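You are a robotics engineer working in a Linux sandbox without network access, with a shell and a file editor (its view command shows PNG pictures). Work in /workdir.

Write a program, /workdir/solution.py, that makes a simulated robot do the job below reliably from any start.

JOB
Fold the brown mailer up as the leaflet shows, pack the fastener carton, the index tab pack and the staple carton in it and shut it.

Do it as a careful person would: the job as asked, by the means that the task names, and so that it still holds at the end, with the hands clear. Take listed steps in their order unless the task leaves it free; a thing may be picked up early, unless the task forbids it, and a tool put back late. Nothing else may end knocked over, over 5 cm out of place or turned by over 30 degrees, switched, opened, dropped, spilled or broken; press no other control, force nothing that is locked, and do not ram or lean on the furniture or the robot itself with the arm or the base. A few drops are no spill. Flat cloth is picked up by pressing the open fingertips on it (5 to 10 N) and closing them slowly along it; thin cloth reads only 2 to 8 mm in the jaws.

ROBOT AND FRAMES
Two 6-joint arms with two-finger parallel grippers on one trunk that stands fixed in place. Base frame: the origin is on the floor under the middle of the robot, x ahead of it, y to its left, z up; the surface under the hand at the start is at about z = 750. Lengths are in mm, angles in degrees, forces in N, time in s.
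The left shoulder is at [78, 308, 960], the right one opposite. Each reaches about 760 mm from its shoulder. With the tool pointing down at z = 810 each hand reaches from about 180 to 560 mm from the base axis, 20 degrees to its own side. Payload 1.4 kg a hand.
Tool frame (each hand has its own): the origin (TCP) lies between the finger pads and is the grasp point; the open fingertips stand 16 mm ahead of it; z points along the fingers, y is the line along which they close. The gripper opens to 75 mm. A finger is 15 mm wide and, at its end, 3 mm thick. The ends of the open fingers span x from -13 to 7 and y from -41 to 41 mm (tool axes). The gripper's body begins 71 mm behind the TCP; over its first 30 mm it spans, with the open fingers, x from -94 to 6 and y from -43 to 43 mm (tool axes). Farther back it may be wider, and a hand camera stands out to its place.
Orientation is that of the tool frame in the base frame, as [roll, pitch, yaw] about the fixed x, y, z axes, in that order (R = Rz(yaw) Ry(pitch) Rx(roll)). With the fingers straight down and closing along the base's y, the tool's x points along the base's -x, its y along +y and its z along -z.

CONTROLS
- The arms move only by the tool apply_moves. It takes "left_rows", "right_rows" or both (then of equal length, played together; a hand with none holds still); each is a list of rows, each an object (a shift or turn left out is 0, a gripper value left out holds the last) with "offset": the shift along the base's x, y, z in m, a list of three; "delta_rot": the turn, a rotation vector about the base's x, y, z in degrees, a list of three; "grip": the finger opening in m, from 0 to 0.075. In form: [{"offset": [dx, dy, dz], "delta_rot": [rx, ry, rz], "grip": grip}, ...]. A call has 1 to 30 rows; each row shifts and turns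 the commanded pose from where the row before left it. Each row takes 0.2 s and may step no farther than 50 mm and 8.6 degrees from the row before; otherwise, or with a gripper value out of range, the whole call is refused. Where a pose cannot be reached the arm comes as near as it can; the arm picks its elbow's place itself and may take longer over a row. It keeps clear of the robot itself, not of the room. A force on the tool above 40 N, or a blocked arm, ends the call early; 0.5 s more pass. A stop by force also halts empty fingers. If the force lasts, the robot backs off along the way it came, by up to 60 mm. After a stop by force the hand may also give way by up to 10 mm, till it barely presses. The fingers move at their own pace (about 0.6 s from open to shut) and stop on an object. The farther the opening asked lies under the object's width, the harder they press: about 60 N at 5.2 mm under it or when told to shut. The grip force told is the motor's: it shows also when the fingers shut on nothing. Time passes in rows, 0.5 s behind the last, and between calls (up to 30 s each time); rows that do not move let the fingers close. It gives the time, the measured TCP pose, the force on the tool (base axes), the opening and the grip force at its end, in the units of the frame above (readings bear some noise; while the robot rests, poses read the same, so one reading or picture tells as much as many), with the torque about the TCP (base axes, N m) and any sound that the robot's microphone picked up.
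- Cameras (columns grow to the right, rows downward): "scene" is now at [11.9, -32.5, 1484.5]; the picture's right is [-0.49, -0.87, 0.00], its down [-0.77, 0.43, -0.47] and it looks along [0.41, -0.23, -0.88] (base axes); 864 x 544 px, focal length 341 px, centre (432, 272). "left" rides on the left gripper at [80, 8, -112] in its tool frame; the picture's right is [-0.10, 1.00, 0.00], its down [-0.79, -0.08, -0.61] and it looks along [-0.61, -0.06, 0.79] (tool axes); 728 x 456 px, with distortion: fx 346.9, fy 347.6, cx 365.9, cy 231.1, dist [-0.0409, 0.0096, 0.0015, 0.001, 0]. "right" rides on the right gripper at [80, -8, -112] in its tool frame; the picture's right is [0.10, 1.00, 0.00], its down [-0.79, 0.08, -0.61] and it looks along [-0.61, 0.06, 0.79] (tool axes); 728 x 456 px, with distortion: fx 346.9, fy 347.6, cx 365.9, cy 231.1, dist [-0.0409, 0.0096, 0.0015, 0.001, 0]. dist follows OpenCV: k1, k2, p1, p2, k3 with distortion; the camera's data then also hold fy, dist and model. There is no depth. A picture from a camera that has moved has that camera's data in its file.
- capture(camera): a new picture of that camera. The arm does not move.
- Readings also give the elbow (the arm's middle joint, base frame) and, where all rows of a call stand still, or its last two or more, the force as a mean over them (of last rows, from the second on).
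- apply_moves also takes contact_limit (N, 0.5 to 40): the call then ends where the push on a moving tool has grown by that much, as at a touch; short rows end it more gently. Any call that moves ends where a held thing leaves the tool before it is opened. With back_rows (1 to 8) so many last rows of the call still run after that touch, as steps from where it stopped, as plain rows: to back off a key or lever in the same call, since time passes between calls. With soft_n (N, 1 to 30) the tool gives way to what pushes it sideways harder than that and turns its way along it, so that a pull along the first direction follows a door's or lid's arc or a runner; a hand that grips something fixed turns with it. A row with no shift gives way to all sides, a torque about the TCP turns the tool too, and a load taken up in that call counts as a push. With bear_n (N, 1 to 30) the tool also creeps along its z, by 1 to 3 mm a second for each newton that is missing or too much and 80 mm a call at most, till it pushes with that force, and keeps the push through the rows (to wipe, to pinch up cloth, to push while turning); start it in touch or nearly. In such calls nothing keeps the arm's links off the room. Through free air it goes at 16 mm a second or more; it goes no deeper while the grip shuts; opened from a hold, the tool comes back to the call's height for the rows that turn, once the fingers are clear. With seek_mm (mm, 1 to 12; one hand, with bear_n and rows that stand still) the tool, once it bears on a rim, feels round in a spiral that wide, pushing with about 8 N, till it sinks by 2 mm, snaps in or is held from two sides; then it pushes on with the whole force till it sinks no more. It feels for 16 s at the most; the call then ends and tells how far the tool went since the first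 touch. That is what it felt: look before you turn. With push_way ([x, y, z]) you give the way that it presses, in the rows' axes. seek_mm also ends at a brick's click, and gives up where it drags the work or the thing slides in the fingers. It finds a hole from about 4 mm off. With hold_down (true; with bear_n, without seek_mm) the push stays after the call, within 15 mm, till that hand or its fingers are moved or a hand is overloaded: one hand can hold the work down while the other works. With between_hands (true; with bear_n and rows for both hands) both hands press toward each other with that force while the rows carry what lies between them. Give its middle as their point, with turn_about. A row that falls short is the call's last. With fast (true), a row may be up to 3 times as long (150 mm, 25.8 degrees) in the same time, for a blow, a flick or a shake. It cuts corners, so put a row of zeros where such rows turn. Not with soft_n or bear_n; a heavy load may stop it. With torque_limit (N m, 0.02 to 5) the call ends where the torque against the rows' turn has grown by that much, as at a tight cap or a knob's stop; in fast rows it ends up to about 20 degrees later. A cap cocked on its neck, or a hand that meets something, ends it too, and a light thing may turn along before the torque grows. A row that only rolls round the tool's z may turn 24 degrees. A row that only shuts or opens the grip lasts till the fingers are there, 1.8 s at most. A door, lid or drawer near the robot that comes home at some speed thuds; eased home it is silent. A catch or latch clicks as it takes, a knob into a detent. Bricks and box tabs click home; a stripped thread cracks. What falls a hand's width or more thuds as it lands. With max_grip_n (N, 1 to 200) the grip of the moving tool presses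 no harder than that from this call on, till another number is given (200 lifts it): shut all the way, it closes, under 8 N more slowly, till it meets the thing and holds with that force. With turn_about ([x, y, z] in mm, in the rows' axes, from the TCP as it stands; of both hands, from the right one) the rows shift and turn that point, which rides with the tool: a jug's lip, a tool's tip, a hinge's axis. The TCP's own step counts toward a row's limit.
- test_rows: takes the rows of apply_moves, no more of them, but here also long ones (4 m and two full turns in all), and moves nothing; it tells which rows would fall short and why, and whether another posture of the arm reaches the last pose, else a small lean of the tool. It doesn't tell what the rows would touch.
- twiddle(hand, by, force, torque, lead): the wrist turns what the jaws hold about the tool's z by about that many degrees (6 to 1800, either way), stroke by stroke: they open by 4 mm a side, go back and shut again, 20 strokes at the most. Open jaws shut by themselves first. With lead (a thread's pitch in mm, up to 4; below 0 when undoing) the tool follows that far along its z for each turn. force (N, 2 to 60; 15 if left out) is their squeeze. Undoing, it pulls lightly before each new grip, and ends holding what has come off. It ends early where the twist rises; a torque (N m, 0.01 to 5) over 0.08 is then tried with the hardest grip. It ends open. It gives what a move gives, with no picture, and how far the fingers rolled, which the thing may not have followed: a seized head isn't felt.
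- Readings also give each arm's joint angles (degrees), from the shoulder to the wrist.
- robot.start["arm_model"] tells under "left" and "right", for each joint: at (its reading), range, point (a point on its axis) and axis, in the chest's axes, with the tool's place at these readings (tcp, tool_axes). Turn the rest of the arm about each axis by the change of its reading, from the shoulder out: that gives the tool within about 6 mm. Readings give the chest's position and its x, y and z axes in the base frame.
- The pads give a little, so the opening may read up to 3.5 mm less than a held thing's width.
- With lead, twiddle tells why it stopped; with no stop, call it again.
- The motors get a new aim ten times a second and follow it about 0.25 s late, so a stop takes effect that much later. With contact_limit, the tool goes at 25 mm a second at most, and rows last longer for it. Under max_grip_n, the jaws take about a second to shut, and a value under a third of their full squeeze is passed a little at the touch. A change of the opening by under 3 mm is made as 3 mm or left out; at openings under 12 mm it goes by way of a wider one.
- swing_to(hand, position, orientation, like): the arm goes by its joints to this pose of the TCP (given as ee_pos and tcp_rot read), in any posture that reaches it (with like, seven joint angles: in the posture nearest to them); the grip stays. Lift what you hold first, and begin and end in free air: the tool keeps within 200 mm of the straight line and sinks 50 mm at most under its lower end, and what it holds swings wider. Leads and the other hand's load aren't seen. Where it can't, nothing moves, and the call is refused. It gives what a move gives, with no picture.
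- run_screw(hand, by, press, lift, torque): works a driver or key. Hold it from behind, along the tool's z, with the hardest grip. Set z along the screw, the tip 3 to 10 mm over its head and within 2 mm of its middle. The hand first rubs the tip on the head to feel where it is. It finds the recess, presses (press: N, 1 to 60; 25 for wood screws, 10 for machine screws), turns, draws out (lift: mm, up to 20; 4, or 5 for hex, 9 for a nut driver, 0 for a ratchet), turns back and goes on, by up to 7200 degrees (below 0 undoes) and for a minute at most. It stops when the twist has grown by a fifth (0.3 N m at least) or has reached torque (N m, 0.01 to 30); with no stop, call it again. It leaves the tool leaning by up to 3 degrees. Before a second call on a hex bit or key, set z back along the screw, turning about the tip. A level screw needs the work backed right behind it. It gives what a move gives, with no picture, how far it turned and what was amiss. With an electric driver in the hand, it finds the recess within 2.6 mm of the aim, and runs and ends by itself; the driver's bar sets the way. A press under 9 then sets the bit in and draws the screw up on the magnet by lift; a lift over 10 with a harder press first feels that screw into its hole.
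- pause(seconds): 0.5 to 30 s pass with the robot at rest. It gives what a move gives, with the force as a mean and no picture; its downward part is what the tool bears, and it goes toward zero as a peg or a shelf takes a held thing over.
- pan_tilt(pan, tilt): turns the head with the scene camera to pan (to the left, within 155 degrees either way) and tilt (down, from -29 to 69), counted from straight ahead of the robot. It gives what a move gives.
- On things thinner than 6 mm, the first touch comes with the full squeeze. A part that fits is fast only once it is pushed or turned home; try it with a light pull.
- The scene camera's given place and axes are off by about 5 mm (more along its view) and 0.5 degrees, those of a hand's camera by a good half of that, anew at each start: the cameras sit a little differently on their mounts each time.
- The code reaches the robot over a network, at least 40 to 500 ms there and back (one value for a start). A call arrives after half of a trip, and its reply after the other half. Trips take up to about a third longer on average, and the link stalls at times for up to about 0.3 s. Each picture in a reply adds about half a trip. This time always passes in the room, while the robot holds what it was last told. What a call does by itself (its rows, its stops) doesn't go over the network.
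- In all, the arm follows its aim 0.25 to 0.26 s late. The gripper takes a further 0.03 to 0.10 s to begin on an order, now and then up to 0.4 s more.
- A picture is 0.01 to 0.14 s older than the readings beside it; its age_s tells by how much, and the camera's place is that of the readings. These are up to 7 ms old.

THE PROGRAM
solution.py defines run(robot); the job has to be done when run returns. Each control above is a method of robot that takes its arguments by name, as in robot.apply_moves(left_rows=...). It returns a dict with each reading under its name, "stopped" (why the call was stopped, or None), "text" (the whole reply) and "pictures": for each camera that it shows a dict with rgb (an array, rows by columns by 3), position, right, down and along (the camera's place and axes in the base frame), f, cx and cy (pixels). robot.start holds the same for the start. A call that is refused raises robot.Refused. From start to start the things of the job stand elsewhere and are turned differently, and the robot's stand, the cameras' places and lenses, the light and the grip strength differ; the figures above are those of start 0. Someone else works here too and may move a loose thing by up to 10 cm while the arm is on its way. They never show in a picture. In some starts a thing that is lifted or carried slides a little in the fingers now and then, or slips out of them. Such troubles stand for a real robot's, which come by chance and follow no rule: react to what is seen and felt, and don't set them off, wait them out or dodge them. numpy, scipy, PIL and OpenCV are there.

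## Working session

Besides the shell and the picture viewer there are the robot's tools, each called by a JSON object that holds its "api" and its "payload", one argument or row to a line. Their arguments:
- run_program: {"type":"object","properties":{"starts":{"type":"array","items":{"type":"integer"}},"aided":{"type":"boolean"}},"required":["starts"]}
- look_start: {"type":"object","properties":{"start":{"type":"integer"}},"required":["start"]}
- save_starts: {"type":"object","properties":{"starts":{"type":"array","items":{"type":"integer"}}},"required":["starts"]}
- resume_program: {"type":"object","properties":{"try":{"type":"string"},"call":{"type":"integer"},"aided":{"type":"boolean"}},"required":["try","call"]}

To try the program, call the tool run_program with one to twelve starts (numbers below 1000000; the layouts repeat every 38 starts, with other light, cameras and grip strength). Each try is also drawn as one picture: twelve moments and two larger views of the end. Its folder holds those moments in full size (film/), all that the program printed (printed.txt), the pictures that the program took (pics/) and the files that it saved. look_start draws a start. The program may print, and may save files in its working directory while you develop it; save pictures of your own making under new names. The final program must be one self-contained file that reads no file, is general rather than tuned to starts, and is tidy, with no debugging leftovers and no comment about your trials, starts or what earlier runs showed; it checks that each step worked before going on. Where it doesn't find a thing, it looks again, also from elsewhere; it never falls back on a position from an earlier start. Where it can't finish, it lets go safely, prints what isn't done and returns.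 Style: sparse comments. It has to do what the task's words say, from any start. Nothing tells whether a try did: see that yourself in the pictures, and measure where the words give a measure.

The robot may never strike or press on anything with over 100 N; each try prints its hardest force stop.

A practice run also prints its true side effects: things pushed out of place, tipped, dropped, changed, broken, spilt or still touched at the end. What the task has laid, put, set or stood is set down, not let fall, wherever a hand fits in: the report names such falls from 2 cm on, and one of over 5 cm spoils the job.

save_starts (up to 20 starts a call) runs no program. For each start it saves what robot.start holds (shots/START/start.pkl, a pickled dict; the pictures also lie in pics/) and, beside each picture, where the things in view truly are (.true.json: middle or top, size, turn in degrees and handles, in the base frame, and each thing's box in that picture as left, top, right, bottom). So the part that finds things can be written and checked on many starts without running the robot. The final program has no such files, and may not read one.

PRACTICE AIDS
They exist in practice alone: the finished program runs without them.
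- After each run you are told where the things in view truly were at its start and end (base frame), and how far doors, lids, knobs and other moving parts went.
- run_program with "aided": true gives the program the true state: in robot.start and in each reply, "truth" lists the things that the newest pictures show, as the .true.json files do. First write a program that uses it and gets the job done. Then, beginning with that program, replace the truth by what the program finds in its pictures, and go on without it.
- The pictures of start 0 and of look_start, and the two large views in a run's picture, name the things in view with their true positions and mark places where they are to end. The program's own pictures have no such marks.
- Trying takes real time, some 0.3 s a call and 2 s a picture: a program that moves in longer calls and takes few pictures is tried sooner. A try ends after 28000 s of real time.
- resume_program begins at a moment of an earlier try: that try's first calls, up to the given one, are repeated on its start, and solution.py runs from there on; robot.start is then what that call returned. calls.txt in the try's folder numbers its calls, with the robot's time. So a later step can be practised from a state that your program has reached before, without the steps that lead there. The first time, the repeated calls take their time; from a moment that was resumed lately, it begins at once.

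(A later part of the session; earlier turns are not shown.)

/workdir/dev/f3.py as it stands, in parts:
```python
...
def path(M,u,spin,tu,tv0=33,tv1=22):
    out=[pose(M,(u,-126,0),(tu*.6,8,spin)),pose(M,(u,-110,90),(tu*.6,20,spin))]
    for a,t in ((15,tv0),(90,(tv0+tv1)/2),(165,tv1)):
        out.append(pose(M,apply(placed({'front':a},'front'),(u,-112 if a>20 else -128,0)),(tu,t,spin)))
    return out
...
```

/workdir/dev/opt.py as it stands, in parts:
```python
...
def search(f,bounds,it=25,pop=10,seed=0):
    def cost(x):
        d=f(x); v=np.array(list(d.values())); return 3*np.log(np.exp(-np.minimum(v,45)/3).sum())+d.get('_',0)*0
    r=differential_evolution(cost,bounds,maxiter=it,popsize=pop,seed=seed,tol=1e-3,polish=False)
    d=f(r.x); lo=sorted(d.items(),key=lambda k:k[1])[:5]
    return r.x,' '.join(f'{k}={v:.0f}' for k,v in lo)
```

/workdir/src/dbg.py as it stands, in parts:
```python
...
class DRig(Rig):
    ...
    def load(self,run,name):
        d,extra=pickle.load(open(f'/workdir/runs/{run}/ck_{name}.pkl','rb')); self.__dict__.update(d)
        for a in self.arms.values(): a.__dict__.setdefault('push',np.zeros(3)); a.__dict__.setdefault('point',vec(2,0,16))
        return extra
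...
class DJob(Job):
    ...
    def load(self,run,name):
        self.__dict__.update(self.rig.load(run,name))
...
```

```bash
cd /workdir; f() { W=215 dev/g 061 $1 $2 $3 | grep -v checkpoint; echo; }; f 54 158 176; f 53 104 126; f 52 203 243; f 56 100 114;  f 56 176 188
```

```text
#159 363s located [ 384.3 -239.8] -92.6 back=9.7 front=86.5 0.59: M=378,-236,753 -93 t1 B=10.4 lfe=98.5 rfe=-26.4 lbe=93.2 L[-47.8 -65.4 43.3]o2
#163 382s flat right front ear: M=377,-234,753 -93 t1 B=10.4 lfe=98.5 rfe=153.7 lbe=93.2 L[-58.1 -61.9 42.8]o2 R[ 53.1 -43.7 39.6]o0
#166 386s located [ 382.8 -236.9] -93.6 back=9.6 front=85.0 right front ear=-4.5 0.53: M=377,-234,752 -93 t1 B=10.4 lfe=98.5 lbe=93.2 L[-58.4 -61.9 42.7]o2 R[105.1 -18.3 99. ]o0
#167 386s trouble: M=377,-234,752 -93 t1 B=10.4 lfe=98.5 lbe=93.2 L[-54.4 -61.2 42.7]o2 R[108.3 -14.8 99. ]o0
#176 404s located [ 382. -233.4] -93.9 right front ear=92.2 0.86: M=378,-233,761 -93 t9 F=87.0 B=10.1 lfe=97.6 

#104 256s pinched front: M=393,-231,761 -52 t9 F=97.9 B=9.5 lfe=-28.7 rfe=-26.0 lbe=95.6 R[ 33.7 -41.1 60. ]o2
#108 260s located [ 383.2 -232. ] -85.0 back=9.0 front=97.1 0.79: M=386,-237,751 -85 t0 F=98.3 B=10.1 lfe=-28.6 rfe=-26.0 lbe=95.5 R[ 35.4 -51.6 39.9]o2
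#112 281s flat left front ear: M=407,-261,752 -91 t0 F=95.7 B=10.7 lfe=24.3 rfe=-26.0 lbe=95.4 L[-97.7 -25. 43.3]o0 R[ 52.4 -40.6 39.9]o2
#115 284s located [ 403.1 -250.2] -89.6 back=9.7 front=94.9 left front ear=-4.7 0.72: M=406,-254,752 -90 t0 F=95.7 B=10.8 lfe=2.7 rfe=-26.0 lbe=95.4 L[-96.8 -16.8 103.5]o0 R[ 47.5 -40.4 39.7]o2
#116 284s trouble: M=406,-254,752 -90 t0 F=95.7 B=10.8 lfe=2.7 rfe=-26.0 lbe=95.4 L[-113.5 -44.4 103.5]o0 R[ 32.3 -56.2 39.7]o2
#125 302s located [ 397.3 -246.3] -90.6 left front ear=82.1 0.37: M=406,-252,753 -89 t2 B=10.7 lfe=2.7 rfe=-26.0 
#126 302s located [ 402.9 -247.4] -89.3 base=1.7 back=9.6 front=89.8 0.82: M=406,-252,753 -89 t2 B=10.7 lfe=2.7 rfe=-26.0 

#203 506s located [ 402.1 -231.4] -51.0 back=10.0 front=90.4 0.81: M=409,-235,751 -52 t0 B=9.9 rfe=-27.2 R[46.8 23.9 0.1]o0
#210 520s wedged 2.5: M=409,-235,751 -52 t0 B=9.9 rfe=-27.2 L[-144. 102.5 -2.1]o0 R[47.3 24.3 0. ]o0
#213 533s flat left back ear: M=409,-235,751 -52 t0 B=12.3 rfe=-27.2 lbe=48.9 L[-54.9 102.3 19.3]o0 R[47.2 24.3 0.1]o0
#216 537s located [ 402. -231.] -51.1 back=12.5 front=90.4 left back ear=71.4 0.66: M=409,-235,751 -52 t0 B=12.3 rfe=-27.2 lbe=48.9 L[-98.3 93.1 105.5]o0 R[47.2 24.3 0.1]o0
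#217 537s trouble: M=409,-235,751 -52 t0 B=12.3 rfe=-27.2 lbe=48.9 L[-98. 92.9 105.5]o0 R[47.6 24.2 0.1]o0
#226 558s located [ 401.3 -232.2] -51.4 left back ear=49.4 0.88: M=409,-235,764 -52 t12 B=12.4 lfe=-30.2 rfe=-27.1 
#228 566s pinned right: M=407,-236,751 -52 t0 B=12.3 rfe=-27.1 lbe=48.8 R[45.8 23.3 0.3]o0
#229 566s located [ 400.9 -232. ] -51.3 back=12.4 front=90.3 0.77: M=407,-236,751 -52 t0 B=12.3 rfe=-27.1 lbe=48.8 R[45.8 23.3 0.3]o0
#236 579s wedged 2.5: M=407,-235,751 -52 t0 B=12.3 rfe=-27.1 lbe=48.8 L[-130.7 104.1 4.6]o0 R[46.1 23.6 0.3]o0
#239 592s flat left back ear: M=407,-235,751 -52 t0 B=11.7 rfe=-27.1 lbe=49.2 L[-55.2 100.1 20.2]o0 R[46.2 23.6 0.3]o0
#242 596s located [ 400.6 -231.6] -51.3 back=12.1 front=90.4 left back ear=122.6 0.64: M=407,-235,751 -52 t0 B=11.7 rfe=-27.1 lbe=49.2 L[-98.6 91.8 105.1]o0 R[46.2 23.6 0.3]o0

#106 280s wedged 2.5: M=391,-230,751 -53 t0 B=10.0 rfe=-27.5 L[-145.1 104.7 -2. ]o0 R[45.6 24.5 -0.3]o0
#109 293s flat left back ear: M=391,-230,751 -53 t0 B=11.9 rfe=-27.5 lbe=51.0 L[-54. 100.6 19.1]o0 R[45.5 24.6 -0.2]o0
#112 298s located [ 381.6 -230. ] -53.0 back=12.1 front=90.2 left back ear=70.5 0.70: M=391,-230,751 -53 t0 B=11.9 rfe=-27.5 lbe=51.0 L[-96.6 95.4 103.5]o0 R[45.6 24.7 -0.2]o0
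#113 298s trouble: M=391,-230,751 -53 t0 B=11.9 rfe=-27.5 lbe=51.0 L[-96.4 95.2 103.5]o0 R[45.8 24.5 -0.2]o0

#181 460s wedged 2.5: M=385,-232,751 -54 t0 B=12.2 rfe=-27.5 lbe=51.0 L[-134.7 103.1 2.7]o0 R[45.2 23.9 -0.1]o0
#184 473s flat left back ear: M=385,-232,751 -54 t0 B=8.5 rfe=-27.5 lbe=155.6 L[-51.7 99.9 25.7]o0 R[45.2 23.9 -0.1]o0
#187 478s located [ 375.9 -232.4] -54.0 back=8.8 front=89.8 left back ear=90.4 0.70: M=385,-232,751 -54 t0 B=8.5 rfe=-27.5 lbe=92.8 L[-99.7 93.8 101.1]o0 R[45.2 23.9 -0.1]o0
```

```bash
cd /workdir; f() { W=200 dev/g 061 $1 $2 $3 | grep -v checkpoint | sed -E 's/ (lfe|rfe|lbe|rbe)=[-0-9.]+//g' | grep -E "$4"; echo; }; P="tilted|wedged|upright|rolled|deep|squeezed|pressed|!!|trouble|wall"; f 56 275 305 "$P"; f 57 200 240 "$P"; f 61 200 240 "$P"; f 63 255 310 "$P"
```

```text
#288 720s tilted: M=405,-232,759 -91 t4 F=91.9 B=88.0 ro=4.4 L[-256.8 -2. 12.5]o0 R[89.1 32.8 42.5]o2
#290 724s wedged: M=405,-233,752 -92 t0 F=91.9 B=87.9 lo=5.6 lt=3.2 li=2.8 L[-233.5 1.3 -0. ]o0 R[86.5 31.7 40.5]o2
#293 732s upright: M=402,-235,751 -89 t0 B=88.2 lt=6.0 li=5.4 L[-89.1 0.8 115. ]o0 R[86.1 32.4 40.5]o2
#295 736s rolled: M=398,-239,751 -86 t0 B=88.4 lo=84.9 lt=80.3 li=15.5 L=-2.2 L[-78.3 -0.7 65.6]o46 R[86.8 33.2 40.4]o2
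#296 739s deep: M=398,-239,751 -86 t0 lo=86.5 lt=76.8 li=18.6 L=-2.2 L[-76.1 0.4 67.6]o38 R[86.9 33.5 40.3]o2
#299 743s squeezed: M=400,-240,751 -87 t0 lo=88.2 lt=79.8 li=12.3 L=-2.1 L[-79.8 5.7 69.5]o0 R[87.3 34.5 40.2]o2
#300 743s trouble: M=400,-240,751 -87 t0 lo=88.2 lt=79.7 li=12.4 L=-2.1 L[-79.8 5.7 69.5]o0 R[87.3 34.5 40.2]o2

#219 537s tilted: M=387,-243,758 -92 t4 F=92.0 B=87.6 ro=4.3 L[-254.6 -1.3 13.8]o0 R[91.3 32.2 38.8]o2
#221 541s wedged: M=387,-243,752 -92 t0 F=92.0 B=88.1 lo=5.5 lt=2.7 li=2.3 L[-230.9 -0.6 0. ]o0 R[88.9 30.7 37. ]o2
#224 549s upright: M=384,-245,751 -90 t0 B=88.3 lt=6.2 li=5.5 L[-87. -0.2 114.6]o0 R[88.9 31. 37. ]o2
#226 553s rolled: M=380,-249,751 -86 t0 B=88.4 lo=87.8 li=37.2 L[-75.5 -0.3 45.2]o46 R[89. 31.5 37. ]o2
#227 556s deep: M=380,-249,751 -86 t0 B=88.4 lt=97.8 li=56.9 L[-73.9 -0.8 13.6]o39 R[89. 31.5 37. ]o2
 !! 229 stops so far: 1 stopped in row 7 (left hand): the arm was blocked
#230 561s trouble: M=384,-247,752 -89 t0 lt=70.4 li=109.7 L[-86.6 4. 14. ]o9 R[90.4 33.1 38.3]o2
 !! 231 stops so far: 1
 !! 232 stops so far: 1
 !! 233 stops so far: 1
 !! 234 stops so far: 1
 !! 235 stops so far: 1
 !! 236 stops so far: 1
 !! 237 stops so far: 1
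 !! 238 stops so far: 1

#215 551s tilted: M=407,-236,759 -89 t4 B=88.2 ro=4.4 L[-255.8 -2.7 12.1]o0 R[88.4 30.4 41.5]o2
#217 555s wedged: M=406,-236,751 -89 t0 B=88.3 lo=5.3 lt=2.7 li=2.4 L[-231.9 1.3 -1. ]o0 R[85.9 30.1 39.5]o2
#220 563s upright: M=403,-238,751 -87 t0 lt=6.1 li=5.5 L[-87.1 0.7 115.5]o0 R[86.1 30.4 39.3]o2
#222 568s rolled: M=409,-241,751 -91 t0 lo=85.0 lt=67.4 li=61.5 lw=18.4 L[-85.1 14.1 52.8]o47 R[90.8 31. 39. ]o2
#223 571s deep: M=410,-240,751 -91 t0 li=66.8 L[-75.5 -2.3 9.1]o38 R[90.9 31.1 39. ]o2
 !! 224 stopped in row 7 (left hand): the held thing left the tool
#227 577s squeezed: M=410,-240,752 -90 t0 lt=71.1 li=109.1 L[-85.9 -4. 11.7]o9 R[89.9 31.7 38.9]o2
#230 584s pressed 14 0: M=410,-240,751 -90 t0 lt=69.1 li=109.6 L[-87.5 -43.1 76.1]o17 R[89.7 32.1 38.8]o2
#231 585s pressed 19 0: M=410,-240,751 -90 t0 lt=69.2 li=109.5 L[-88.7 -44.6 73.3]o17 R[89.7 32.1 38.8]o2
#232 587s pressed 25 0: M=410,-240,751 -90 t0 lt=69.3 li=109.4 L[-90. -46.4 66.6]o17 R[89.7 32.1 38.8]o2
#235 593s squeezed: M=409,-239,751 -89 t0 B=88.0 lt=73.1 li=107.1 L[-86.1 1.8 17.2]o9 R[87.9 33.4 39.4]o2
 !! 236 left hand out of reach, approached as far as the arm can: row 1 (row 1: the arm can't take that pose from this posture; short by 0.0 mm and 3.0 degrees)
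#237 596s trouble: M=409,-239,751 -89 t0 B=88.0 lt=73.2 li=105.9 L[-85.5 1.8 18.5]o17 R[87.8 33.4 39.4]o2

#263 556s wall: M=376,-105,752 -93 t0 B=87.7 lt=81.7 li=98.7 L[-90.1 2.7 24.5]o9
#270 565s tilted: M=375,-103,760 -93 t5 B=87.7 lt=81.7 li=98.7 L[-95.4 4.9 23.6]o9 R[256.1 -1.9 12.3]o0
#272 569s wedged: M=376,-102,752 -93 t0 B=87.7 ro=7.8 lt=82.0 rt=4.0 li=98.4 ri=3.5 L[-94.3 5.7 22.9]o9 R[227.2 -1. 2.7]o0
#275 576s upright: M=377,-102,751 -93 t0 lt=82.2 rt=6.1 li=98.2 ri=5.4 L[-94.6 6. 22.8]o9 R[ 89. -2.5 110.4]o0
#277 580s rolled: M=377,-102,751 -93 t0 ro=87.4 lt=82.2 rt=83.7 li=98.2 ri=49.1 L[-94.4 6. 22.8]o9 R[78.1 -1.5 42.2]o46
#278 582s deep: M=377,-103,751 -93 t0 lt=82.2 rt=97.9 li=98.2 ri=58.7 L[-94.2 6. 22.8]o9 R[75.2 -6. 7.4]o37
 !! 279 stopped in row 7 (right hand): the held thing left the tool
#282 588s squeezed: M=375,-105,752 -93 t0 lt=82.4 rt=70.7 li=98.0 ri=109.4 L[-92.4 5.6 22.8]o9 R[89.3 -7.6 9.6]o8
#285 593s pressed 14 0: M=375,-105,751 -93 t0 B=88.0 lt=82.1 rt=69.4 li=98.3 ri=109.4 L[-91.8 6. 22.5]o9 R[ 92.5 -49.3 75.5]o17
#286 594s pressed 19 0: M=375,-105,751 -93 t0 B=88.0 lt=82.1 rt=69.4 li=98.3 ri=109.4 L[-91.7 6. 22.5]o9 R[ 92.9 -49.4 75.4]o17
 !! 287 right hand out of reach, approached as far as the arm can: row 2 (row 2: the arm would meet the robot's body; short by 6.0 mm and 1.0 degrees)
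#288 595s trouble: M=375,-105,751 -93 t0 B=88.0 lt=82.1 rt=69.4 li=98.3 ri=109.3 L[-91.7 6. 22.5]o9 R[ 92.6 -49.9 75.2]o17
#303 628s wall: M=378,-107,752 -92 t1 B=88.0 lt=82.2 li=98.2 ri=108.9 L[-89.5 6.1 22.7]o9
#309 634s wall: M=376,-109,752 -94 t0 B=88.0 lt=82.8 li=97.5 ri=108.7 L[-87.8 4.2 23.7]o9
```

```bash
cd /workdir; for s in 55 58 59 62 63; do echo "== $s"; grep -E "behind|wing [0-9]|squeezed.*(L=|w=)" runs/061_start$s/out.txt | head -8 | sed -E 's/ (F|B|lfe|rfe|lbe|rbe|lo|ro|lt|rt|li|ri)=[-0-9.]+//g; s/  +/ /g; s/ t0//' | cut -c1-150; done
```

```text
== 55
#390 777s behind: M=398,-104,751 -108 L[-49.9 -60.7 44.6]o2 R[123.9 102.3 133. ]o50
#392 780s wing 14 -0.5 -7.2: M=396,-105,752 -109 rw=18.8 L[-50. -61.3 44.7]o2 R[128. 55.7 130.2]o50
#393 780s wing 28 -0.4 1.9: M=396,-105,752 -109 rw=21.3 L[-50.1 -61.4 44.7]o2 R[126.3 55. 129.8]o50
#394 782s wing 45 -0.1 2.8: M=396,-105,752 -109 L=8.5 rw=39.1 L[-50.1 -61.4 44.7]o2 R[118.3 46.3 127.3]o50
#395 782s wing 60 0.2 2.8: M=396,-105,752 -109 L=5.4 rw=59.1 L[-50.1 -61.4 44.7]o2 R[108.1 41. 127.6]o50
#396 784s wing 75 0.5 2.4: M=396,-105,752 -109 L=4.0 rw=78.6 L[-50.2 -61.3 44.7]o2 R[ 94.6 44.3 130.2]o50
#397 785s wing 90 0.2 -1.9: M=396,-104,752 -109 rw=102.8 L[-50.2 -61.2 44.6]o2 R[ 80.1 42. 130.6]o50
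#400 795s squeezed: M=397,-104,751 -108 L=-2.3 rw=165.7 L[-50.2 -61. 44.6]o2 R[ 47.4 55.8 127.7]o14
== 58
#395 835s behind: M=410,-96,751 -106 L[-46.1 -61.8 44.3]o3 R[124.6 101.8 129.5]o50
#397 838s wing 14 -0.3 -5.2: M=409,-96,752 -107 t1 rw=15.6 L[-46.2 -62.4 44.3]o3 R[128.3 57.9 130.7]o49
#398 839s wing 28 -0.2 2.3: M=409,-96,752 -107 t1 rw=18.3 L[-46.3 -62.4 44.3]o3 R[125.6 56.1 130.3]o49
#399 840s wing 45 0.1 3.8: M=409,-96,752 -107 t1 rw=33.9 L[-46.3 -62.4 44.3]o3 R[117.6 48.5 128.5]o49
#400 841s wing 60 0.3 1.6: M=409,-96,752 -107 t1 L=5.7 rw=57.2 L[-46.4 -62.5 44.3]o3 R[107.2 40.2 127.6]o49
#401 842s wing 75 0.7 3.3: M=409,-96,752 -107 t1 L=5.7 rw=71.7 L[-46.4 -62.3 44.3]o3 R[ 95.5 44.6 130.6]o50
#402 843s wing 90 0.6 -1.0: M=409,-96,752 -107 rw=99.4 L[-46.4 -62.2 44.3]o3 R[ 81. 41. 130.8]o50
#405 854s squeezed: M=409,-96,751 -107 L=-2.5 rw=165.1 L[-46.5 -62. 44.3]o3 R[ 48.4 55.2 128.2]o14
== 59
#487 940s behind: M=388,-105,751 -107 L[-47.6 -60.5 52.4]o2 R[125.2 101.7 130.1]o50
#489 942s wing 14 -0.2 -3.5: M=387,-106,752 -108 t1 L=8.2 rw=13.3 L[-47.7 -61. 52.5]o2 R[128.7 60.4 132.5]o50
#490 944s wing 28 0.1 4.5: M=387,-106,752 -108 t1 L=8.7 rw=14.5 L[-47.7 -60.9 52.5]o2 R[125.5 59.4 133.1]o50
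#494 947s wing 45 2.4 5.1: M=386,-106,753 -108 t1 L=12.1 rw=16.7 L[-47.8 -61.4 52.5]o2 R[115.5 53.3 133.5]o49
#495 948s wing 60 2.5 4.6: M=386,-106,753 -109 t2 L=15.2 rw=19.1 L[-47.8 -61.9 52.5]o2 R[105.4 50.1 135.3]o49
#496 949s wing 75 2.5 2.0: M=386,-105,753 -109 t2 L=15.7 rw=13.0 L[-47.9 -61.9 52.5]o2 R[ 91.5 55.7 138.4]o49
#497 950s wing 90 1.6 -5.4: M=386,-105,753 -109 t1 L=15.0 rw=9.8 L[-48. -61.8 52.5]o2 R[ 76.6 58.6 141.7]o49
#500 961s squeezed: M=386,-105,752 -109 L=9.7 rw=10.7 L[-48.1 -61.3 52.5]o2 R[ 48.1 63. 132.6]o14
== 62
#406 869s behind: M=403,-104,753 -107 t1 L[-53.2 -61.2 43.5]o2 R[124.3 101.1 133.3]o50
#408 871s wing 14 -0.5 -7.2: M=403,-104,754 -107 t3 rw=13.2 L[-53.2 -61.4 43.5]o2 R[126. 55.3 134.5]o50
#409 872s wing 28 -0.4 1.3: M=402,-104,754 -107 t3 rw=13.4 L[-53.2 -61.6 43.5]o2 R[123.3 55.1 134.2]o50
#412 875s wing 45 0.9 4.7: M=401,-104,755 -108 t4 L=10.0 rw=12.7 L[-53.3 -62.1 43.6]o2 R[115.4 51. 134.2]o50
#416 879s wing 60 2.5 5.2: M=401,-104,756 -108 t4 L=9.7 rw=13.3 L[-53.2 -62.5 43.6]o2 R[105. 50. 136.4]o49
#417 880s wing 75 2.5 3.0: M=400,-104,756 -108 t4 L=10.2 rw=13.0 L[-53.3 -62.6 43.6]o2 R[ 92.9 52.5 136.3]o49
#418 881s wing 90 1.8 -4.1: M=400,-104,756 -108 t4 L=10.1 rw=13.4 T=-1.6 L[-53.4 -62.7 43.6]o2 R[ 77.9 55.7 138.5]o49
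#421 892s squeezed: M=400,-104,755 -108 t3 L=6.9 rw=5.1 L[-53.4 -62.6 43.6]o2 R[ 47.1 59.5 132.2]o14
== 63
#448 853s behind: M=389,-100,751 -107 L[-53.7 -59.8 43.7]o3 R[123.6 110.7 134.7]o50
#450 855s wing 14 -0.1 -0.9: M=389,-101,752 -107 rw=12.0 L[-53.7 -60.1 43.7]o3 R[126.3 63.1 135.3]o50
#452 857s wing 28 0.6 4.9: M=388,-101,752 -107 rw=13.4 L[-53.8 -60.1 43.7]o3 R[121.9 61.1 135.3]o49
#456 860s wing 45 2.5 7.0: M=387,-101,752 -108 t1 L=9.8 rw=15.2 L[-53.9 -60.6 43.5]o3 R[114.1 56.7 135.5]o49
#460 864s wing 60 2.5 7.2: M=387,-100,753 -108 t1 L=9.7 rw=27.7 L[-54.2 -60.7 43.5]o3 R[106.2 53.4 135. ]o49
#462 865s wing 75 2.5 4.6: M=388,-99,752 -107 L=10.3 rw=16.9 L[-55. -60.4 43.4]o3 R[ 91.4 65.3 129.9]o49
#463 866s wing 90 1.4 -7.0: M=388,-99,752 -107 t1 L=9.4 rw=15.6 L[-55.1 -60.5 43.4]o3 R[ 75. 69.7 133.8]o49
#466 877s squeezed: M=393,-94,752 -105 L=2.7 rw=16.7 L[-57.5 -59.5 43.6]o3 R[ 50.4 78.9 129.9]o14
```

```bash
cd /workdir; sed -n '563,568p' src/e_job.py; for s in $(seq 52 63); do echo -n "$s: "; grep -E "pressed [0-9]|squeezed.*[lr]t=(6|7)" runs/061_start$s/out.txt | sed -E 's/^#[0-9]+ [0-9]+s //; s/: M=.* ([lr]t=[67][0-9.]+) .*/ \1/; s/: M=.*//' | tr '\n' ';'; echo; done; tail -n 12 runs/061_start57/calls.txt | head -2 | cut -c1-200; sed -n '228,230p' runs/061_start57/calls.txt | cut -c1-300
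cat > /tmp/a.py <<'EOF'
import sys,glob; sys.path.insert(0,'/workdir/src')
from dbg import *
for s in range(52,64):
    o=[]
    for f in sorted(glob.glob(f'/workdir/runs/061_start{s}/v_*_located_scene.pkl')):
        v,t,M,folds=pickle.load(open(f,'rb')); n=int(f.split('v_')[1][:3])
        l=[x for x in open(f'/workdir/runs/061_start{s}/out.txt') if x.startswith(f'#{n} ') and 'located' in x][0].split(': M=')[0]
        m=re.search(r'front=([\d.]+)',l); b=re.search(r'back=([\d.]+)',l)
        if m and b and 'front wall' in t and 'back wall' in t and float(b[1])>80 : o.append(f"F{t['front wall']['now']:.1f}{float(m[1])-t['front wall']['now']:+.1f} B{t['back wall']['now']:.1f}{float(b[1])-t['back wall']['now']:+.1f}")
    print(s,' | '.join(o[:6]))
EOF
python3 /tmp/a.py
```

```text
        for v in (16, 30, 22):
            rig.move(hand, To(squeezing, speed=30), *[To(squeezing, 0)] * 6)
            self.note('squeezed', 'scene')
            if not 6 < arm.opening < 13:
                raise Trouble(f'the {hand} wall is not between the fingers')
            rig.move(hand, *[To(squeezing, 17)] * 3)
52: 
53: squeezed lt=71.5;squeezed rt=78.8;
54: squeezed lt=76.5;squeezed rt=72.6;
55: squeezed lt=71.8;squeezed rt=75.9;
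56: squeezed lt=79.8;
57: 
58: squeezed lt=77.5;squeezed rt=75.4;
59: squeezed lt=78.9;squeezed rt=73.9;
60: squeezed lt=72.4;squeezed rt=72.8;
61: squeezed lt=71.1;pressed 14 0 lt=69.1;pressed 19 0 lt=69.2;pressed 25 0 lt=69.3;squeezed lt=73.1;
62: squeezed lt=79.4;squeezed rt=79.3;
63: squeezed lt=71.7;squeezed rt=70.7;pressed 14 0 rt=69.4;pressed 19 0 rt=69.4;squeezed rt=73.8;
345 784.2 s capture
346 784.6 s capture
228 558.0 s apply_moves
229 560.7 s apply_moves
230 561.0 s capture
52 F91.7-2.5 B91.6+0.4 | F91.7-2.7 B91.9+0.5 | F91.7-2.7 B87.7+0.6 | F85.4+26.5 B38.9+50.8
53 F91.3-3.1 B92.4+0.9 | F91.3-3.1 B92.4+0.9 | F91.2-3.2 B88.4+1.1 | F91.2-3.4 B87.1+1.0 | F90.9-1.9 B88.4+0.6 | F90.9-2.2 B88.4-0.4
54 F91.6-1.6 B92.4+0.4 | F91.6-0.8 B92.4+0.4 | F91.6-1.7 B87.9+0.6 | F90.9-1.2 B89.1+0.1 | F90.8-0.5 B89.1-0.3 | F90.8-1.6 B89.1+0.7
55 F92.1-2.4 B92.4+0.8 | F92.0-2.2 B92.4+0.8 | F92.0-2.4 B87.9+1.1 | F90.6-2.6 B87.9+1.0 | F90.6-2.0 B87.9+1.0 | F90.6-0.6 B87.9+0.2
56 F91.9+0.6 B91.7+0.3 | F91.9+0.7 B91.7+0.2 | F91.9+0.5 B88.4+0.3
57 F92.0-1.9 B90.3+0.1 | F92.0-1.7 B90.4+0.1 | F92.0-2.3 B89.0+0.2 | F92.0-2.3 B87.8+0.2 | F83.9-1.6 B81.5+1.1 | F83.9-2.0 B86.9+0.9
58 F92.0-2.6 B92.4+0.3 | F92.0-2.6 B92.4+0.3 | F92.0-1.9 B88.5+0.4 | F90.6-1.5 B88.5-0.1 | F90.6-2.1 B88.5-0.1 | F90.6-2.0 B88.5+0.3
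59 F91.7-2.5 B92.4+0.5 | F91.7-2.2 B92.4+0.5 | F91.7-2.4 B88.0+0.7 | F90.7-1.9 B88.0-0.5 | F90.7-1.3 B88.0-0.3 | F90.7-2.1 B88.0+0.2
60 F91.5+0.2 B92.3+0.3 | F91.5+0.1 B92.3+0.3 | F91.5-1.4 B88.4+0.1 | F91.0-0.4 B89.0-0.4 | F91.0-0.4 B89.0-0.4 | F91.0-1.6 B89.0+0.4
61 F91.3-2.6 B92.4+0.4 | F91.3-2.7 B92.4+0.4 | F91.3-2.3 B88.5+0.3 | F90.8-3.6 B82.7+3.0 | F85.5-2.3 B82.7+1.0 | F82.3+19.0 B92.4-11.7
62 F90.7-2.7 B92.0+0.5 | F90.7-2.6 B92.2+0.6 | F90.7-2.8 B88.3+0.5 | F88.1-2.2 B87.8+0.1 | F88.1-1.8 B87.8+0.2 | F88.2-2.1 B87.9+0.5
63 F91.4-2.1 B92.4+0.5 | F91.4-1.7 B92.4+0.5 | F91.4-1.3 B88.5+0.6 | F91.4+0.5 B87.2+0.7 | F90.5-1.9 B87.7+0.0 | F90.5-2.1 B87.7+0.1
```

```bash
cd /workdir; ls; wc -l src/*.py; cat src/a_base.py src/b_box.py
```

```text
dev
old
pics
runs
shots
solution.py
src
start0
  242 src/a_base.py
   75 src/b_box.py
  405 src/c_cam.py
  206 src/d_rig.py
  110 src/dbg.py
  925 src/e_job.py
 1963 total
import re
from contextlib import suppress

import numpy as np
import cv2
from scipy.optimize import least_squares
from scipy.spatial.transform import Rotation

HANDS = ('left', 'right')
TABLE = 750.0
CARD = 2.7


class Trouble(Exception):
    """A step did not work."""


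# ---------------------------------------------------------------- geometry

def vec(*a):
    return np.array(a, float)


def unit(v):
    return np.asarray(v, float) / np.linalg.norm(v)


def sind(a):
    return np.sin(np.radians(a))


def cosd(a):
    return np.cos(np.radians(a))


def wrap(a):
    return (a + 180) % 360 - 180


def rx(a):
    c, s = cosd(a), sind(a)
    return np.array([[1, 0, 0], [0, c, -s], [0, s, c]])


def ry(a):
    c, s = cosd(a), sind(a)
    return np.array([[c, 0, s], [0, 1, 0], [-s, 0, c]])


def rz(a):
    c, s = cosd(a), sind(a)
    return np.array([[c, -s, 0], [s, c, 0], [0, 0, 1]])


def to_rotvec(R):
    return Rotation.from_matrix(R).as_rotvec(degrees=True)


def from_rotvec(w):
    return Rotation.from_rotvec(w, degrees=True).as_matrix()


def frame(p=(0, 0, 0), R=np.eye(3)):
    T = np.eye(4)
    T[:3, :3], T[:3, 3] = R, p
    return T


def inv(T):
    return frame(-T[:3, :3].T @ T[:3, 3], T[:3, :3].T)


def apply(T, P):
    return np.asarray(P, float) @ T[:3, :3].T + T[:3, 3]


def flat(x, y, yaw, z=TABLE):
    return frame((x, y, z), rz(yaw))


def yaw_of(T):
    return np.degrees(np.arctan2(T[1, 0], T[0, 0]))


def gap(A, B):
    """Distance (mm) and angle (degrees) between two frames."""
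    c = (np.trace(A[:3, :3].T @ B[:3, :3]) - 1) / 2
    return np.linalg.norm(A[:3, 3] - B[:3, 3]), np.degrees(np.arccos(np.clip(c, -1, 1)))


def blend(A, B, t, about=(0, 0, 0)):
    R = from_rotvec(t * to_rotvec(B[:3, :3] @ A[:3, :3].T)) @ A[:3, :3]
    return frame((1 - t) * apply(A, about) + t * apply(B, about) - R @ vec(*about), R)


def shifted(T, d):
    return frame(T[:3, 3] + d, T[:3, :3])


# ---------------------------------------------------------------- arm and hand

LIMITS = np.array([[-148, 173], [-88, 118], [24, 175], [-88, 88], [2, 178], [-118, 118]], float)
STIFFNESS = vec(80, 80, 80, 10, 10, 10)
MOST_GIVE = 14.5
MIRROR = np.diag([1., -1, 1, 1])
SHOULDER = vec(60, -300, 960)
FLANGE = np.array([[0, 0, 1.], [0, 1, 0], [-1, 0, 0]])
DOWN = np.diag([-1., 1, -1])
TIP = vec(6, 0, 16)
# Sections of a finger: z, x of its back edge, thickness. Its straight edge lies at x = 6.5.
FIN = [(16, -3, 3), (3, -16, 5), (-13, -32, 7.5), (-26, -45, 13), (-37, -60, 17.5), (-45, -94, 21),
       (-53, -94, 24), (-70, -94, 24)]


def forward(hand, q):
    R = rz(q[0])
    p = SHOULDER + R @ vec(20, 0, 0)
    for turn, link in ((q[1], (0, 0, 264)), (q[2] - 90, (245, 0, 60)), (q[3], (74, 0, 0))):
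        R = R @ ry(turn)
        p = p + R @ vec(*link)
    R = R @ rz(90 - q[4]) @ rx(q[5])
    T = frame(p + R @ vec(166.3, 0, -44), R @ FLANGE)
    return MIRROR @ T @ MIRROR if hand == 'left' else T


def inverse(hand, T):
    """Joint angles for a tool pose; out of reach, the elbow's angle comes out under its limit."""
    if hand == 'left':
        T = MIRROR @ T @ MIRROR
    R = T[:3, :3]
    w = T[:3, 3] - 166.3 * R[:, 2] - 44 * R[:, 0] - SHOULDER
    q1 = np.degrees(np.arctan2(w[1], w[0]))
    M = rz(-q1) @ R @ FLANGE.T
    q5 = np.degrees(np.arccos(np.clip(M[1, 0], -1, 1)))
    pitch = np.degrees(np.arctan2(-M[2, 0], M[0, 0]))
    N = rz(q5 - 90) @ ry(-pitch) @ M
    q6 = np.degrees(np.arctan2(N[2, 1], N[1, 1]))
    x, z = np.hypot(w[0], w[1]) - 20 - 74 * cosd(pitch), w[2] + 74 * sind(pitch)
    fore = np.hypot(245, 60)
    c = (x * x + z * z - 264 ** 2 - fore ** 2) / (2 * 264 * fore)
    bend = np.arccos(np.clip(c, -1, 1))
    q2 = np.degrees(np.arctan2(x, z) - np.arctan2(fore * np.sin(bend), 264 + fore * np.cos(bend)))
    q3 = np.degrees(bend + np.arctan2(60, 245)) - 100 * max(c - 1, 0)
    return vec(q1, q2, q3, wrap(pitch - q2 - q3 + 90), q5, q6)


def levers(hand, q, point):
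    """How far a point of the tool goes for a radian of each joint."""
    p = apply(forward(hand, q), point)
    return np.array([apply(forward(hand, q + e), point) - p for e in .01 * np.eye(6)]) / np.radians(.01)


def give(hand, q, force, point):
    """How far the soft joints' commands must lie off for a point of the tool to push with a force."""
    if not np.any(force):
        return np.zeros(6)
    off = np.degrees(levers(hand, q, point) @ force / 1000 / STIFFNESS)
    return off * min(1, MOST_GIVE / np.abs(off).max())


def slack(q):
    return min((q - LIMITS[:, 0]).min(), (LIMITS[:, 1] - q).min())


def camera_mount(hand):
    s = 1 if hand == 'left' else -1
    along, right = unit((-80, -8 * s, 104)), unit((-8 * s, 80, 0))
    return frame((80, 7.85 * s, -111), np.c_[right, np.cross(along, right), along])


def hand_solids(opening):
    solids = []
    for s in (1, -1):
        rings = [np.array([(x, s * (opening / 2 + y), z) for x in (back, 6.5) for y in (0, thick)])
                 for z, back, thick in FIN]
        solids += [np.vstack(pair) for pair in zip(rings, rings[1:])]
    return solids + [np.array([(x, y, z) for x in (-94, 6) for y in (-43, 43) for z in (-65, -85)], float)]


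def heading(hand, p):
    return np.degrees(np.arctan2(p[1] - (300 if hand == 'left' else -300), p[0] - 60))


def leaning(hand, p, lean=0, roll=0, point=(0, 0, 0)):
    """A point of the tool at p, the fingers leant away from the shoulder and rolled about their own axis."""
    R = rz(heading(hand, p)) @ ry(-lean) @ DOWN @ rz(roll)
    return frame(p - R @ vec(*point), R)


def stance(tu, tv, spin):
    """Fingers down with their sloping backs toward the azimuth spin, then tipped toward (tu, tv), in degrees."""
    return from_rotvec((tv, -tu, 0)) @ rz(spin) @ DOWN


class Arm:
    """What is known of one arm: its joints' offsets, play and friction, and its camera's seat."""
    PLAY = vec(.3, .05, 0, .1, .18, .08)

    def __init__(self, hand, reply):
        self.hand = hand
        self.offset = np.zeros(6)
        self.mount = camera_mount(hand)
        self.lag = {1: vec(.5, .9, 1.1, 1.3, 1., .9), -1: vec(.55, 1.9, 1.2, 1.3, 1.1, 1.)}
        self.way = np.zeros(6)
        self.read(reply)
        self.stay()
        self.grip = self.opening
        self.point = vec(2, 0, 16)

    def stay(self):
        self.command, self.aim, self.push = self.reading, self.q.copy(), np.zeros(3)

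    def read(self, reply):
        h = self.hand
        self.reading = frame(reply[h + '_ee_pos'],
                             Rotation.from_euler('xyz', reply[h + '_tcp_rot'], degrees=True).as_matrix())
        self.q = inverse(h, self.reading)
        self.opening = reply[h + '_opening']
        self.force = vec(*reply[h + '_contact_force'])

    def true_joints(self, q):
        return q + self.offset - self.PLAY * self.way

    @property
    def pose(self):
        return forward(self.hand, self.true_joints(self.q))

    @property
    def goal(self):
        return forward(self.hand, self.aim + self.offset)

    @property
    def short(self):
        """The way from the working point to its goal."""
        return apply(self.goal, self.point) - apply(self.pose, self.point)

    def joints_for(self, T):
        return inverse(self.hand, T) - self.offset

    def lead(self, way):
        """How far each joint's command has to run ahead of it."""
        return way * (np.where(way > 0, self.lag[1], self.lag[-1]) + self.PLAY)
from a_base import *


# ---------------------------------------------------------------- the mailer
# Its frame: u to the right, v to the back, the origin under the middle of its base.
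# The base's own fold is how far it is tipped up about its back crease.

def arc(centre, r, a0, a1, n=5):
    return [(centre[0] + r * cosd(a), centre[1] + r * sind(a)) for a in np.linspace(a0, a1, n)]


def mirrored(points):
    return [(-u, v) for u, v in points[::-1]]


SIDE = {1: 'right', -1: 'left'}
EAR = [(89.9, 60.5), (140, 61), (143.3, 64.5), (143.3, 109), (118, 123.7), (89.9, 124.3)]
WING = [(82, 128), (92, 130.5), (105, 136.5), (118, 147), (130, 160), (142, 177), (142, 209), (82, 231)]
FLAP = [(78, 237.8)] + arc((62, 283.9), 16, 0, 90)


class Panel:
    """A stiff piece of the blank; it folds up about a line that lies `far` along `out`."""

    def __init__(self, parent, out, far, outline):
        self.parent, self.outline = parent, np.array(outline, float)
        self.out = vec(*out, 0)
        self.pivot = self.out * far + vec(0, 0, CARD / 2)

    def fold(self, angle):
        R = rx(angle * self.out[1]) if self.out[1] else ry(-angle * self.out[0])
        return frame(self.pivot - R @ self.pivot, R)

    def sides(self):
        """Both ends and the outward normal of each side."""
        A, B = self.outline, np.roll(self.outline, -1, 0)
        N = (B - A)[:, ::-1] * (1, -1) / np.linalg.norm(B - A, axis=1, keepdims=True)
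        return A, B, N


def panels():
    def box(u0, u1, v0, v1):
        return [(u0, v0), (u1, v0), (u1, v1), (u0, v1)]

    found = {'base': Panel(None, (0, -1), -57.5, box(-93.2, 93.2, -57.5, 57.5)),
             'front': Panel('base', (0, -1), 57.5, box(-89.9, 89.9, -126.2, -57.5)),
             'back': Panel('base', (0, 1), 57.5, box(-89.9, 89.9, 57.5, 126.6)),
             'lid': Panel('back', (0, 1), 126.6, box(-82, 82, 126.6, 237.8)),
             'flap': Panel('lid', (0, 1), 237.8, FLAP + mirrored(FLAP))}
    for s, side in SIDE.items():
        for name, parent, far, outline in (
                ('front ear', 'front', 89.9, [(u, -v) for u, v in EAR[::-1]]),
                ('back ear', 'back', 89.9, EAR),
                ('wing', 'lid', 82, WING),
                ('outer', 'base', 93.2, box(93.2, 162.3, -59, 59)),
                ('top', side + ' outer', 162.3, box(162.3, 169.1, -54.5, 54.5)),
                ('inner', side + ' top', 169.1, [(169.1, -54.5), (234.5, -52.5), (234.5, 52.5), (169.1, 54.5)])):
            found[f'{side} {name}'] = Panel(parent, (s, 0), far, outline if s > 0 else mirrored(outline))
    return found


PANELS = panels()


def placed(folds, name):
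    """The frame that takes a panel from its place in the flat blank to where the folds put it."""
    panel = PANELS[name]
    T = panel.fold(folds.get(name, 0))
    return T if panel.parent is None else placed(folds, panel.parent) @ T


def astride(heading, flip=1):
    """Jaws on both faces of a flat panel, the fingers pointing along it."""
    z, y = vec(cosd(heading), sind(heading), 0), vec(0, 0, flip)
    return np.c_[np.cross(y, z), y, z]
```

```bash
cd /workdir; cat src/d_rig.py
```

```text
from c_cam import *


# ---------------------------------------------------------------- moving the arms

class To:
    """A place on a hand's way: the tool's pose, the opening, the push (N) and the speed (mm a second)."""

    def __init__(self, T, grip=None, push=(0, 0, 0), speed=120):
        self.T, self.grip, self.push, self.speed = T, grip, vec(*push), speed


def route(A, stops, about):
    rows = []
    for B in stops:
        grip = A.grip if B.grip is None else B.grip
        pace = B.speed / 5
        far = np.linalg.norm(apply(B.T, about) - apply(A.T, about))
        n = int(np.ceil(max(1, far / pace, gap(A.T, B.T)[1] / min(7, pace / 1.5), abs(grip - A.grip) / max(pace, 12),
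                            np.linalg.norm(B.push - A.push) / max(pace / 2, 2.5))))
        rows += [To(blend(A.T, B.T, t, about), A.grip + (grip - A.grip) * t, A.push + (B.push - A.push) * t)
                 for t in np.arange(1, n + 1) / n]
        A = rows[-1]
    return rows


class Rig:
    def __init__(self, robot):
        self.robot = robot
        self.arms = {h: Arm(h, robot.start) for h in HANDS}
        self.clicks = 0
        self.squeeze = 200
        self.sightings = []
        self.tips = []
        self.scene_error = np.eye(4)
        self.misfit = np.inf

    def call(self, name, **args):
        return getattr(self.robot, name)(**args)

    def here(self, hand):
        arm = self.arms[hand]
        return To(arm.goal, arm.grip, arm.push)

    def play(self, paths, free=False):
        """Plays rows of (true pose, grip) with each joint led by its friction."""
        n = max(map(len, paths.values()))
        plans = {}
        for h, path in paths.items():
            arm = self.arms[h]
            aim, way, plan = arm.aim, arm.way, []
            for row in path + path[-1:] * (n - len(path)):
                q = arm.joints_for(row.T)
                if slack(q) < -1:
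                    raise Trouble(f'the {h} arm cannot reach {row.T[:3, 3].round()} (joints {q.round()})')
                way = np.clip(way + (q - aim) / .12, -1, 1)
                aim = q
                plan.append((aim, way, row.grip, row.push))
            plans[h] = plan
        self.send(plans)
        if free:
            for h in paths:
                arm = self.arms[h]
                for way in (1, -1):
                    short = np.clip((arm.aim + arm.PLAY * way - arm.q) * way, -.6, .6)
                    arm.lag[way] += .3 * short * (arm.way == way)

    def send(self, plans):
        """Plays steps of (joints, way, grip, push); where a thing merely slips from the jaws, it goes on."""
        rows, steps = {h: [] for h in plans}, []
        for k, step in enumerate(zip(*plans.values())):
            targets = {}
            for h, (aim, way, _, push) in zip(plans, step):
                arm = self.arms[h]
                q = aim + arm.lead(way) + give(h, aim + arm.offset, push, arm.point)
                q = np.clip(q, LIMITS[:, 0] + (1, 1, -4, .5, .5, .5), LIMITS[:, 1] - .5)
                targets[h] = forward(h, q)
            parts = int(max(np.ceil(max(np.divide(gap(self.arms[h].command, T), (49, 8.4)))) for h, T in targets.items()))
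            parts = max(parts, 1)
            steps += [k] * parts
            for h, (aim, way, grip, push) in zip(plans, step):
                arm = self.arms[h]
                row = {'offset': ((targets[h][:3, 3] - arm.command[:3, 3]) / parts / 1000).tolist(),
                       'delta_rot': (to_rotvec(targets[h][:3, :3] @ arm.command[:3, :3].T) / parts).tolist(),
                       'grip': float(np.clip(grip, 0, 75)) / 1000}
                rows[h] += [row] * parts
                arm.command, arm.aim, arm.way, arm.grip, arm.push = targets[h], aim, way, grip, push
        reached = True
        for a in range(0, len(steps), 30):
            reply = self.call('apply_moves', **{h + '_rows': r[a:a + 30] for h, r in rows.items()}, max_grip_n=self.squeeze)
            self.take(reply)
            why = reply['stopped']
            slipped = why and re.search(r'row (\d+).*left the tool', why)
            if slipped:
                k = steps[a + int(slipped[1]) - 1]
                for arm in self.arms.values():
                    arm.command = arm.reading
                still = {h: [(arm.aim, arm.way, arm.grip, arm.push)] * (steps[-1] + 1) for h, arm in self.arms.items()}
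                return self.send({h: plan[k:] for h, plan in {**still, **plans}.items()})
            if why:
                for arm in self.arms.values():
                    arm.stay()
                raise Trouble(why)
            reached &= 'out of reach' not in reply['text']
        if not reached:
            raise Trouble('a pose was out of reach')

    def take(self, reply):
        for arm in self.arms.values():
            arm.read(reply)
        self.clicks += sum(line.count('click') for line in reply['text'].split('\n') if line.startswith('heard'))

    def move(self, hand, *stops, free=False):
        self.play({hand: route(self.here(hand), stops, self.arms[hand].point)}, free)

    def both(self, stops):
        self.play({h: route(self.here(h), s, self.arms[h].point) for h, s in stops.items()})

    def swing(self, goals):
        """Takes hands through free air by their joints; goals holds a (pose, grip) for each."""
        paths = {}
        for h, (T, grip) in goals.items():
            arm = self.arms[h]
            q = arm.joints_for(T)
            n = int(np.ceil(max(np.abs(q - arm.aim).max() / 5, gap(arm.goal, T)[0] / 32, 1))) + 2
            ease = np.linspace(0, 1, n + 1)[1:]
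            ease = .5 * ease + .25 * (1 - np.cos(np.pi * ease))
            paths[h] = [To(forward(h, arm.aim + (q - arm.aim) * t + arm.offset), arm.grip if grip is None else grip)
                        for t in ease]
            paths[h].append(paths[h][-1])
        self.play(paths, free=True)

    def settle(self, *hands, within=1.2, tries=3):
        """Nudges joints that have stuck short of their aim or slid past it."""
        for _ in range(tries):
            plans = {}
            for h in hands:
                arm = self.arms[h]
                if gap(arm.pose, arm.goal)[0] < within:
                    continue
                miss = arm.aim + arm.offset - arm.true_joints(arm.q)
                way = np.where(np.abs(miss) > .12, np.sign(miss), arm.way)
                for s in (1, -1):
                    arm.lag[s] += (arm.way == s) * np.where(way == s, .8, .4) * np.clip(miss * s, -.6, .6)
                plans[h] = [(arm.aim, way, arm.grip, arm.push)] * 2
            if not plans:
                return
            self.send(plans)

    def follow(self, hand, stop, way, added, within=np.inf):
        """Goes to a stop with some push added along a way, and gives the push that its lag calls for next."""
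        arm = self.arms[hand]
        for _ in range(4):
            self.move(hand, To(stop.T, stop.grip, stop.push + added * way, stop.speed))
            lever = levers(hand, arm.q, arm.point)
            stiffness = way @ np.linalg.solve(lever.T @ (lever / STIFFNESS[:, None]) / 1000 + np.eye(3), way)
            short = arm.short @ way
            added = np.clip(added + .45 * stiffness * short, -2.5, 2.5)
            if short < within:
                break
        return added

    def look(self, name):
        view = View(name, self.call('capture', camera=name)['pictures'][name])
        if name == 'scene':
            view.T = view.told @ self.scene_error
            return view
        arm = self.arms[name]
        view.q = inverse(name, view.told @ inv(camera_mount(name))) - arm.PLAY * arm.way
        view.T = forward(name, view.q + arm.offset) @ arm.mount
        view.hide(hand_solids(arm.opening), 12, arm.mount)
        return view

    def calibrate(self, guesses):
        """Fits the joints' offsets, the cameras' seats and each place of the blank to all sightings."""
        def unpack(x):
            offsets, seats = {}, {}
            for h, k in zip(HANDS, (0, 12)):
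                mount = camera_mount(h)
                offsets[h] = x[k:k + 6]
                seats[h] = frame(mount[:3, 3] + x[k + 6:k + 9], from_rotvec(x[k + 9:k + 12]) @ mount[:3, :3])
            blanks = [flat(M[0, 3] + d[0], M[1, 3] + d[1], yaw_of(M) + d[2])
                      for M, d in zip(guesses, x[24:].reshape(-1, 3))]
            return blanks, offsets, seats

        spread = np.r_[np.tile([1.2, 1, 1, 3, 2.5, 2.5, 3, 3, 3, .4, .4, .4], 2), np.tile([7, 7, .6], len(guesses))]

        def residuals(x):
            blanks, offsets, seats = unpack(x)
            r = [x / spread]
            for h, q, T, k in self.sightings:
                E = inv(forward(h, q + offsets[h])) @ blanks[k] @ T @ inv(seats[h])
                r += [E[:3, 3] / .8, to_rotvec(E[:3, :3]) / .25]
            for view, tip, uv in self.tips:
                r.append((view.project(tip, seats[view.name]) - uv) / .7)
            return np.concatenate(r)

        fit = least_squares(residuals, 0 * spread, loss='soft_l1', max_nfev=25)
        blanks, offsets, seats = unpack(fit.x)
        for h, arm in self.arms.items():
            arm.offset, arm.mount = offsets[h], seats[h]
        self.misfit = np.percentile(np.abs(fit.fun[len(spread):]), 80)
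        return blanks[-1]

    def wait(self, seconds):
        self.take(self.call('pause', seconds=seconds))
```

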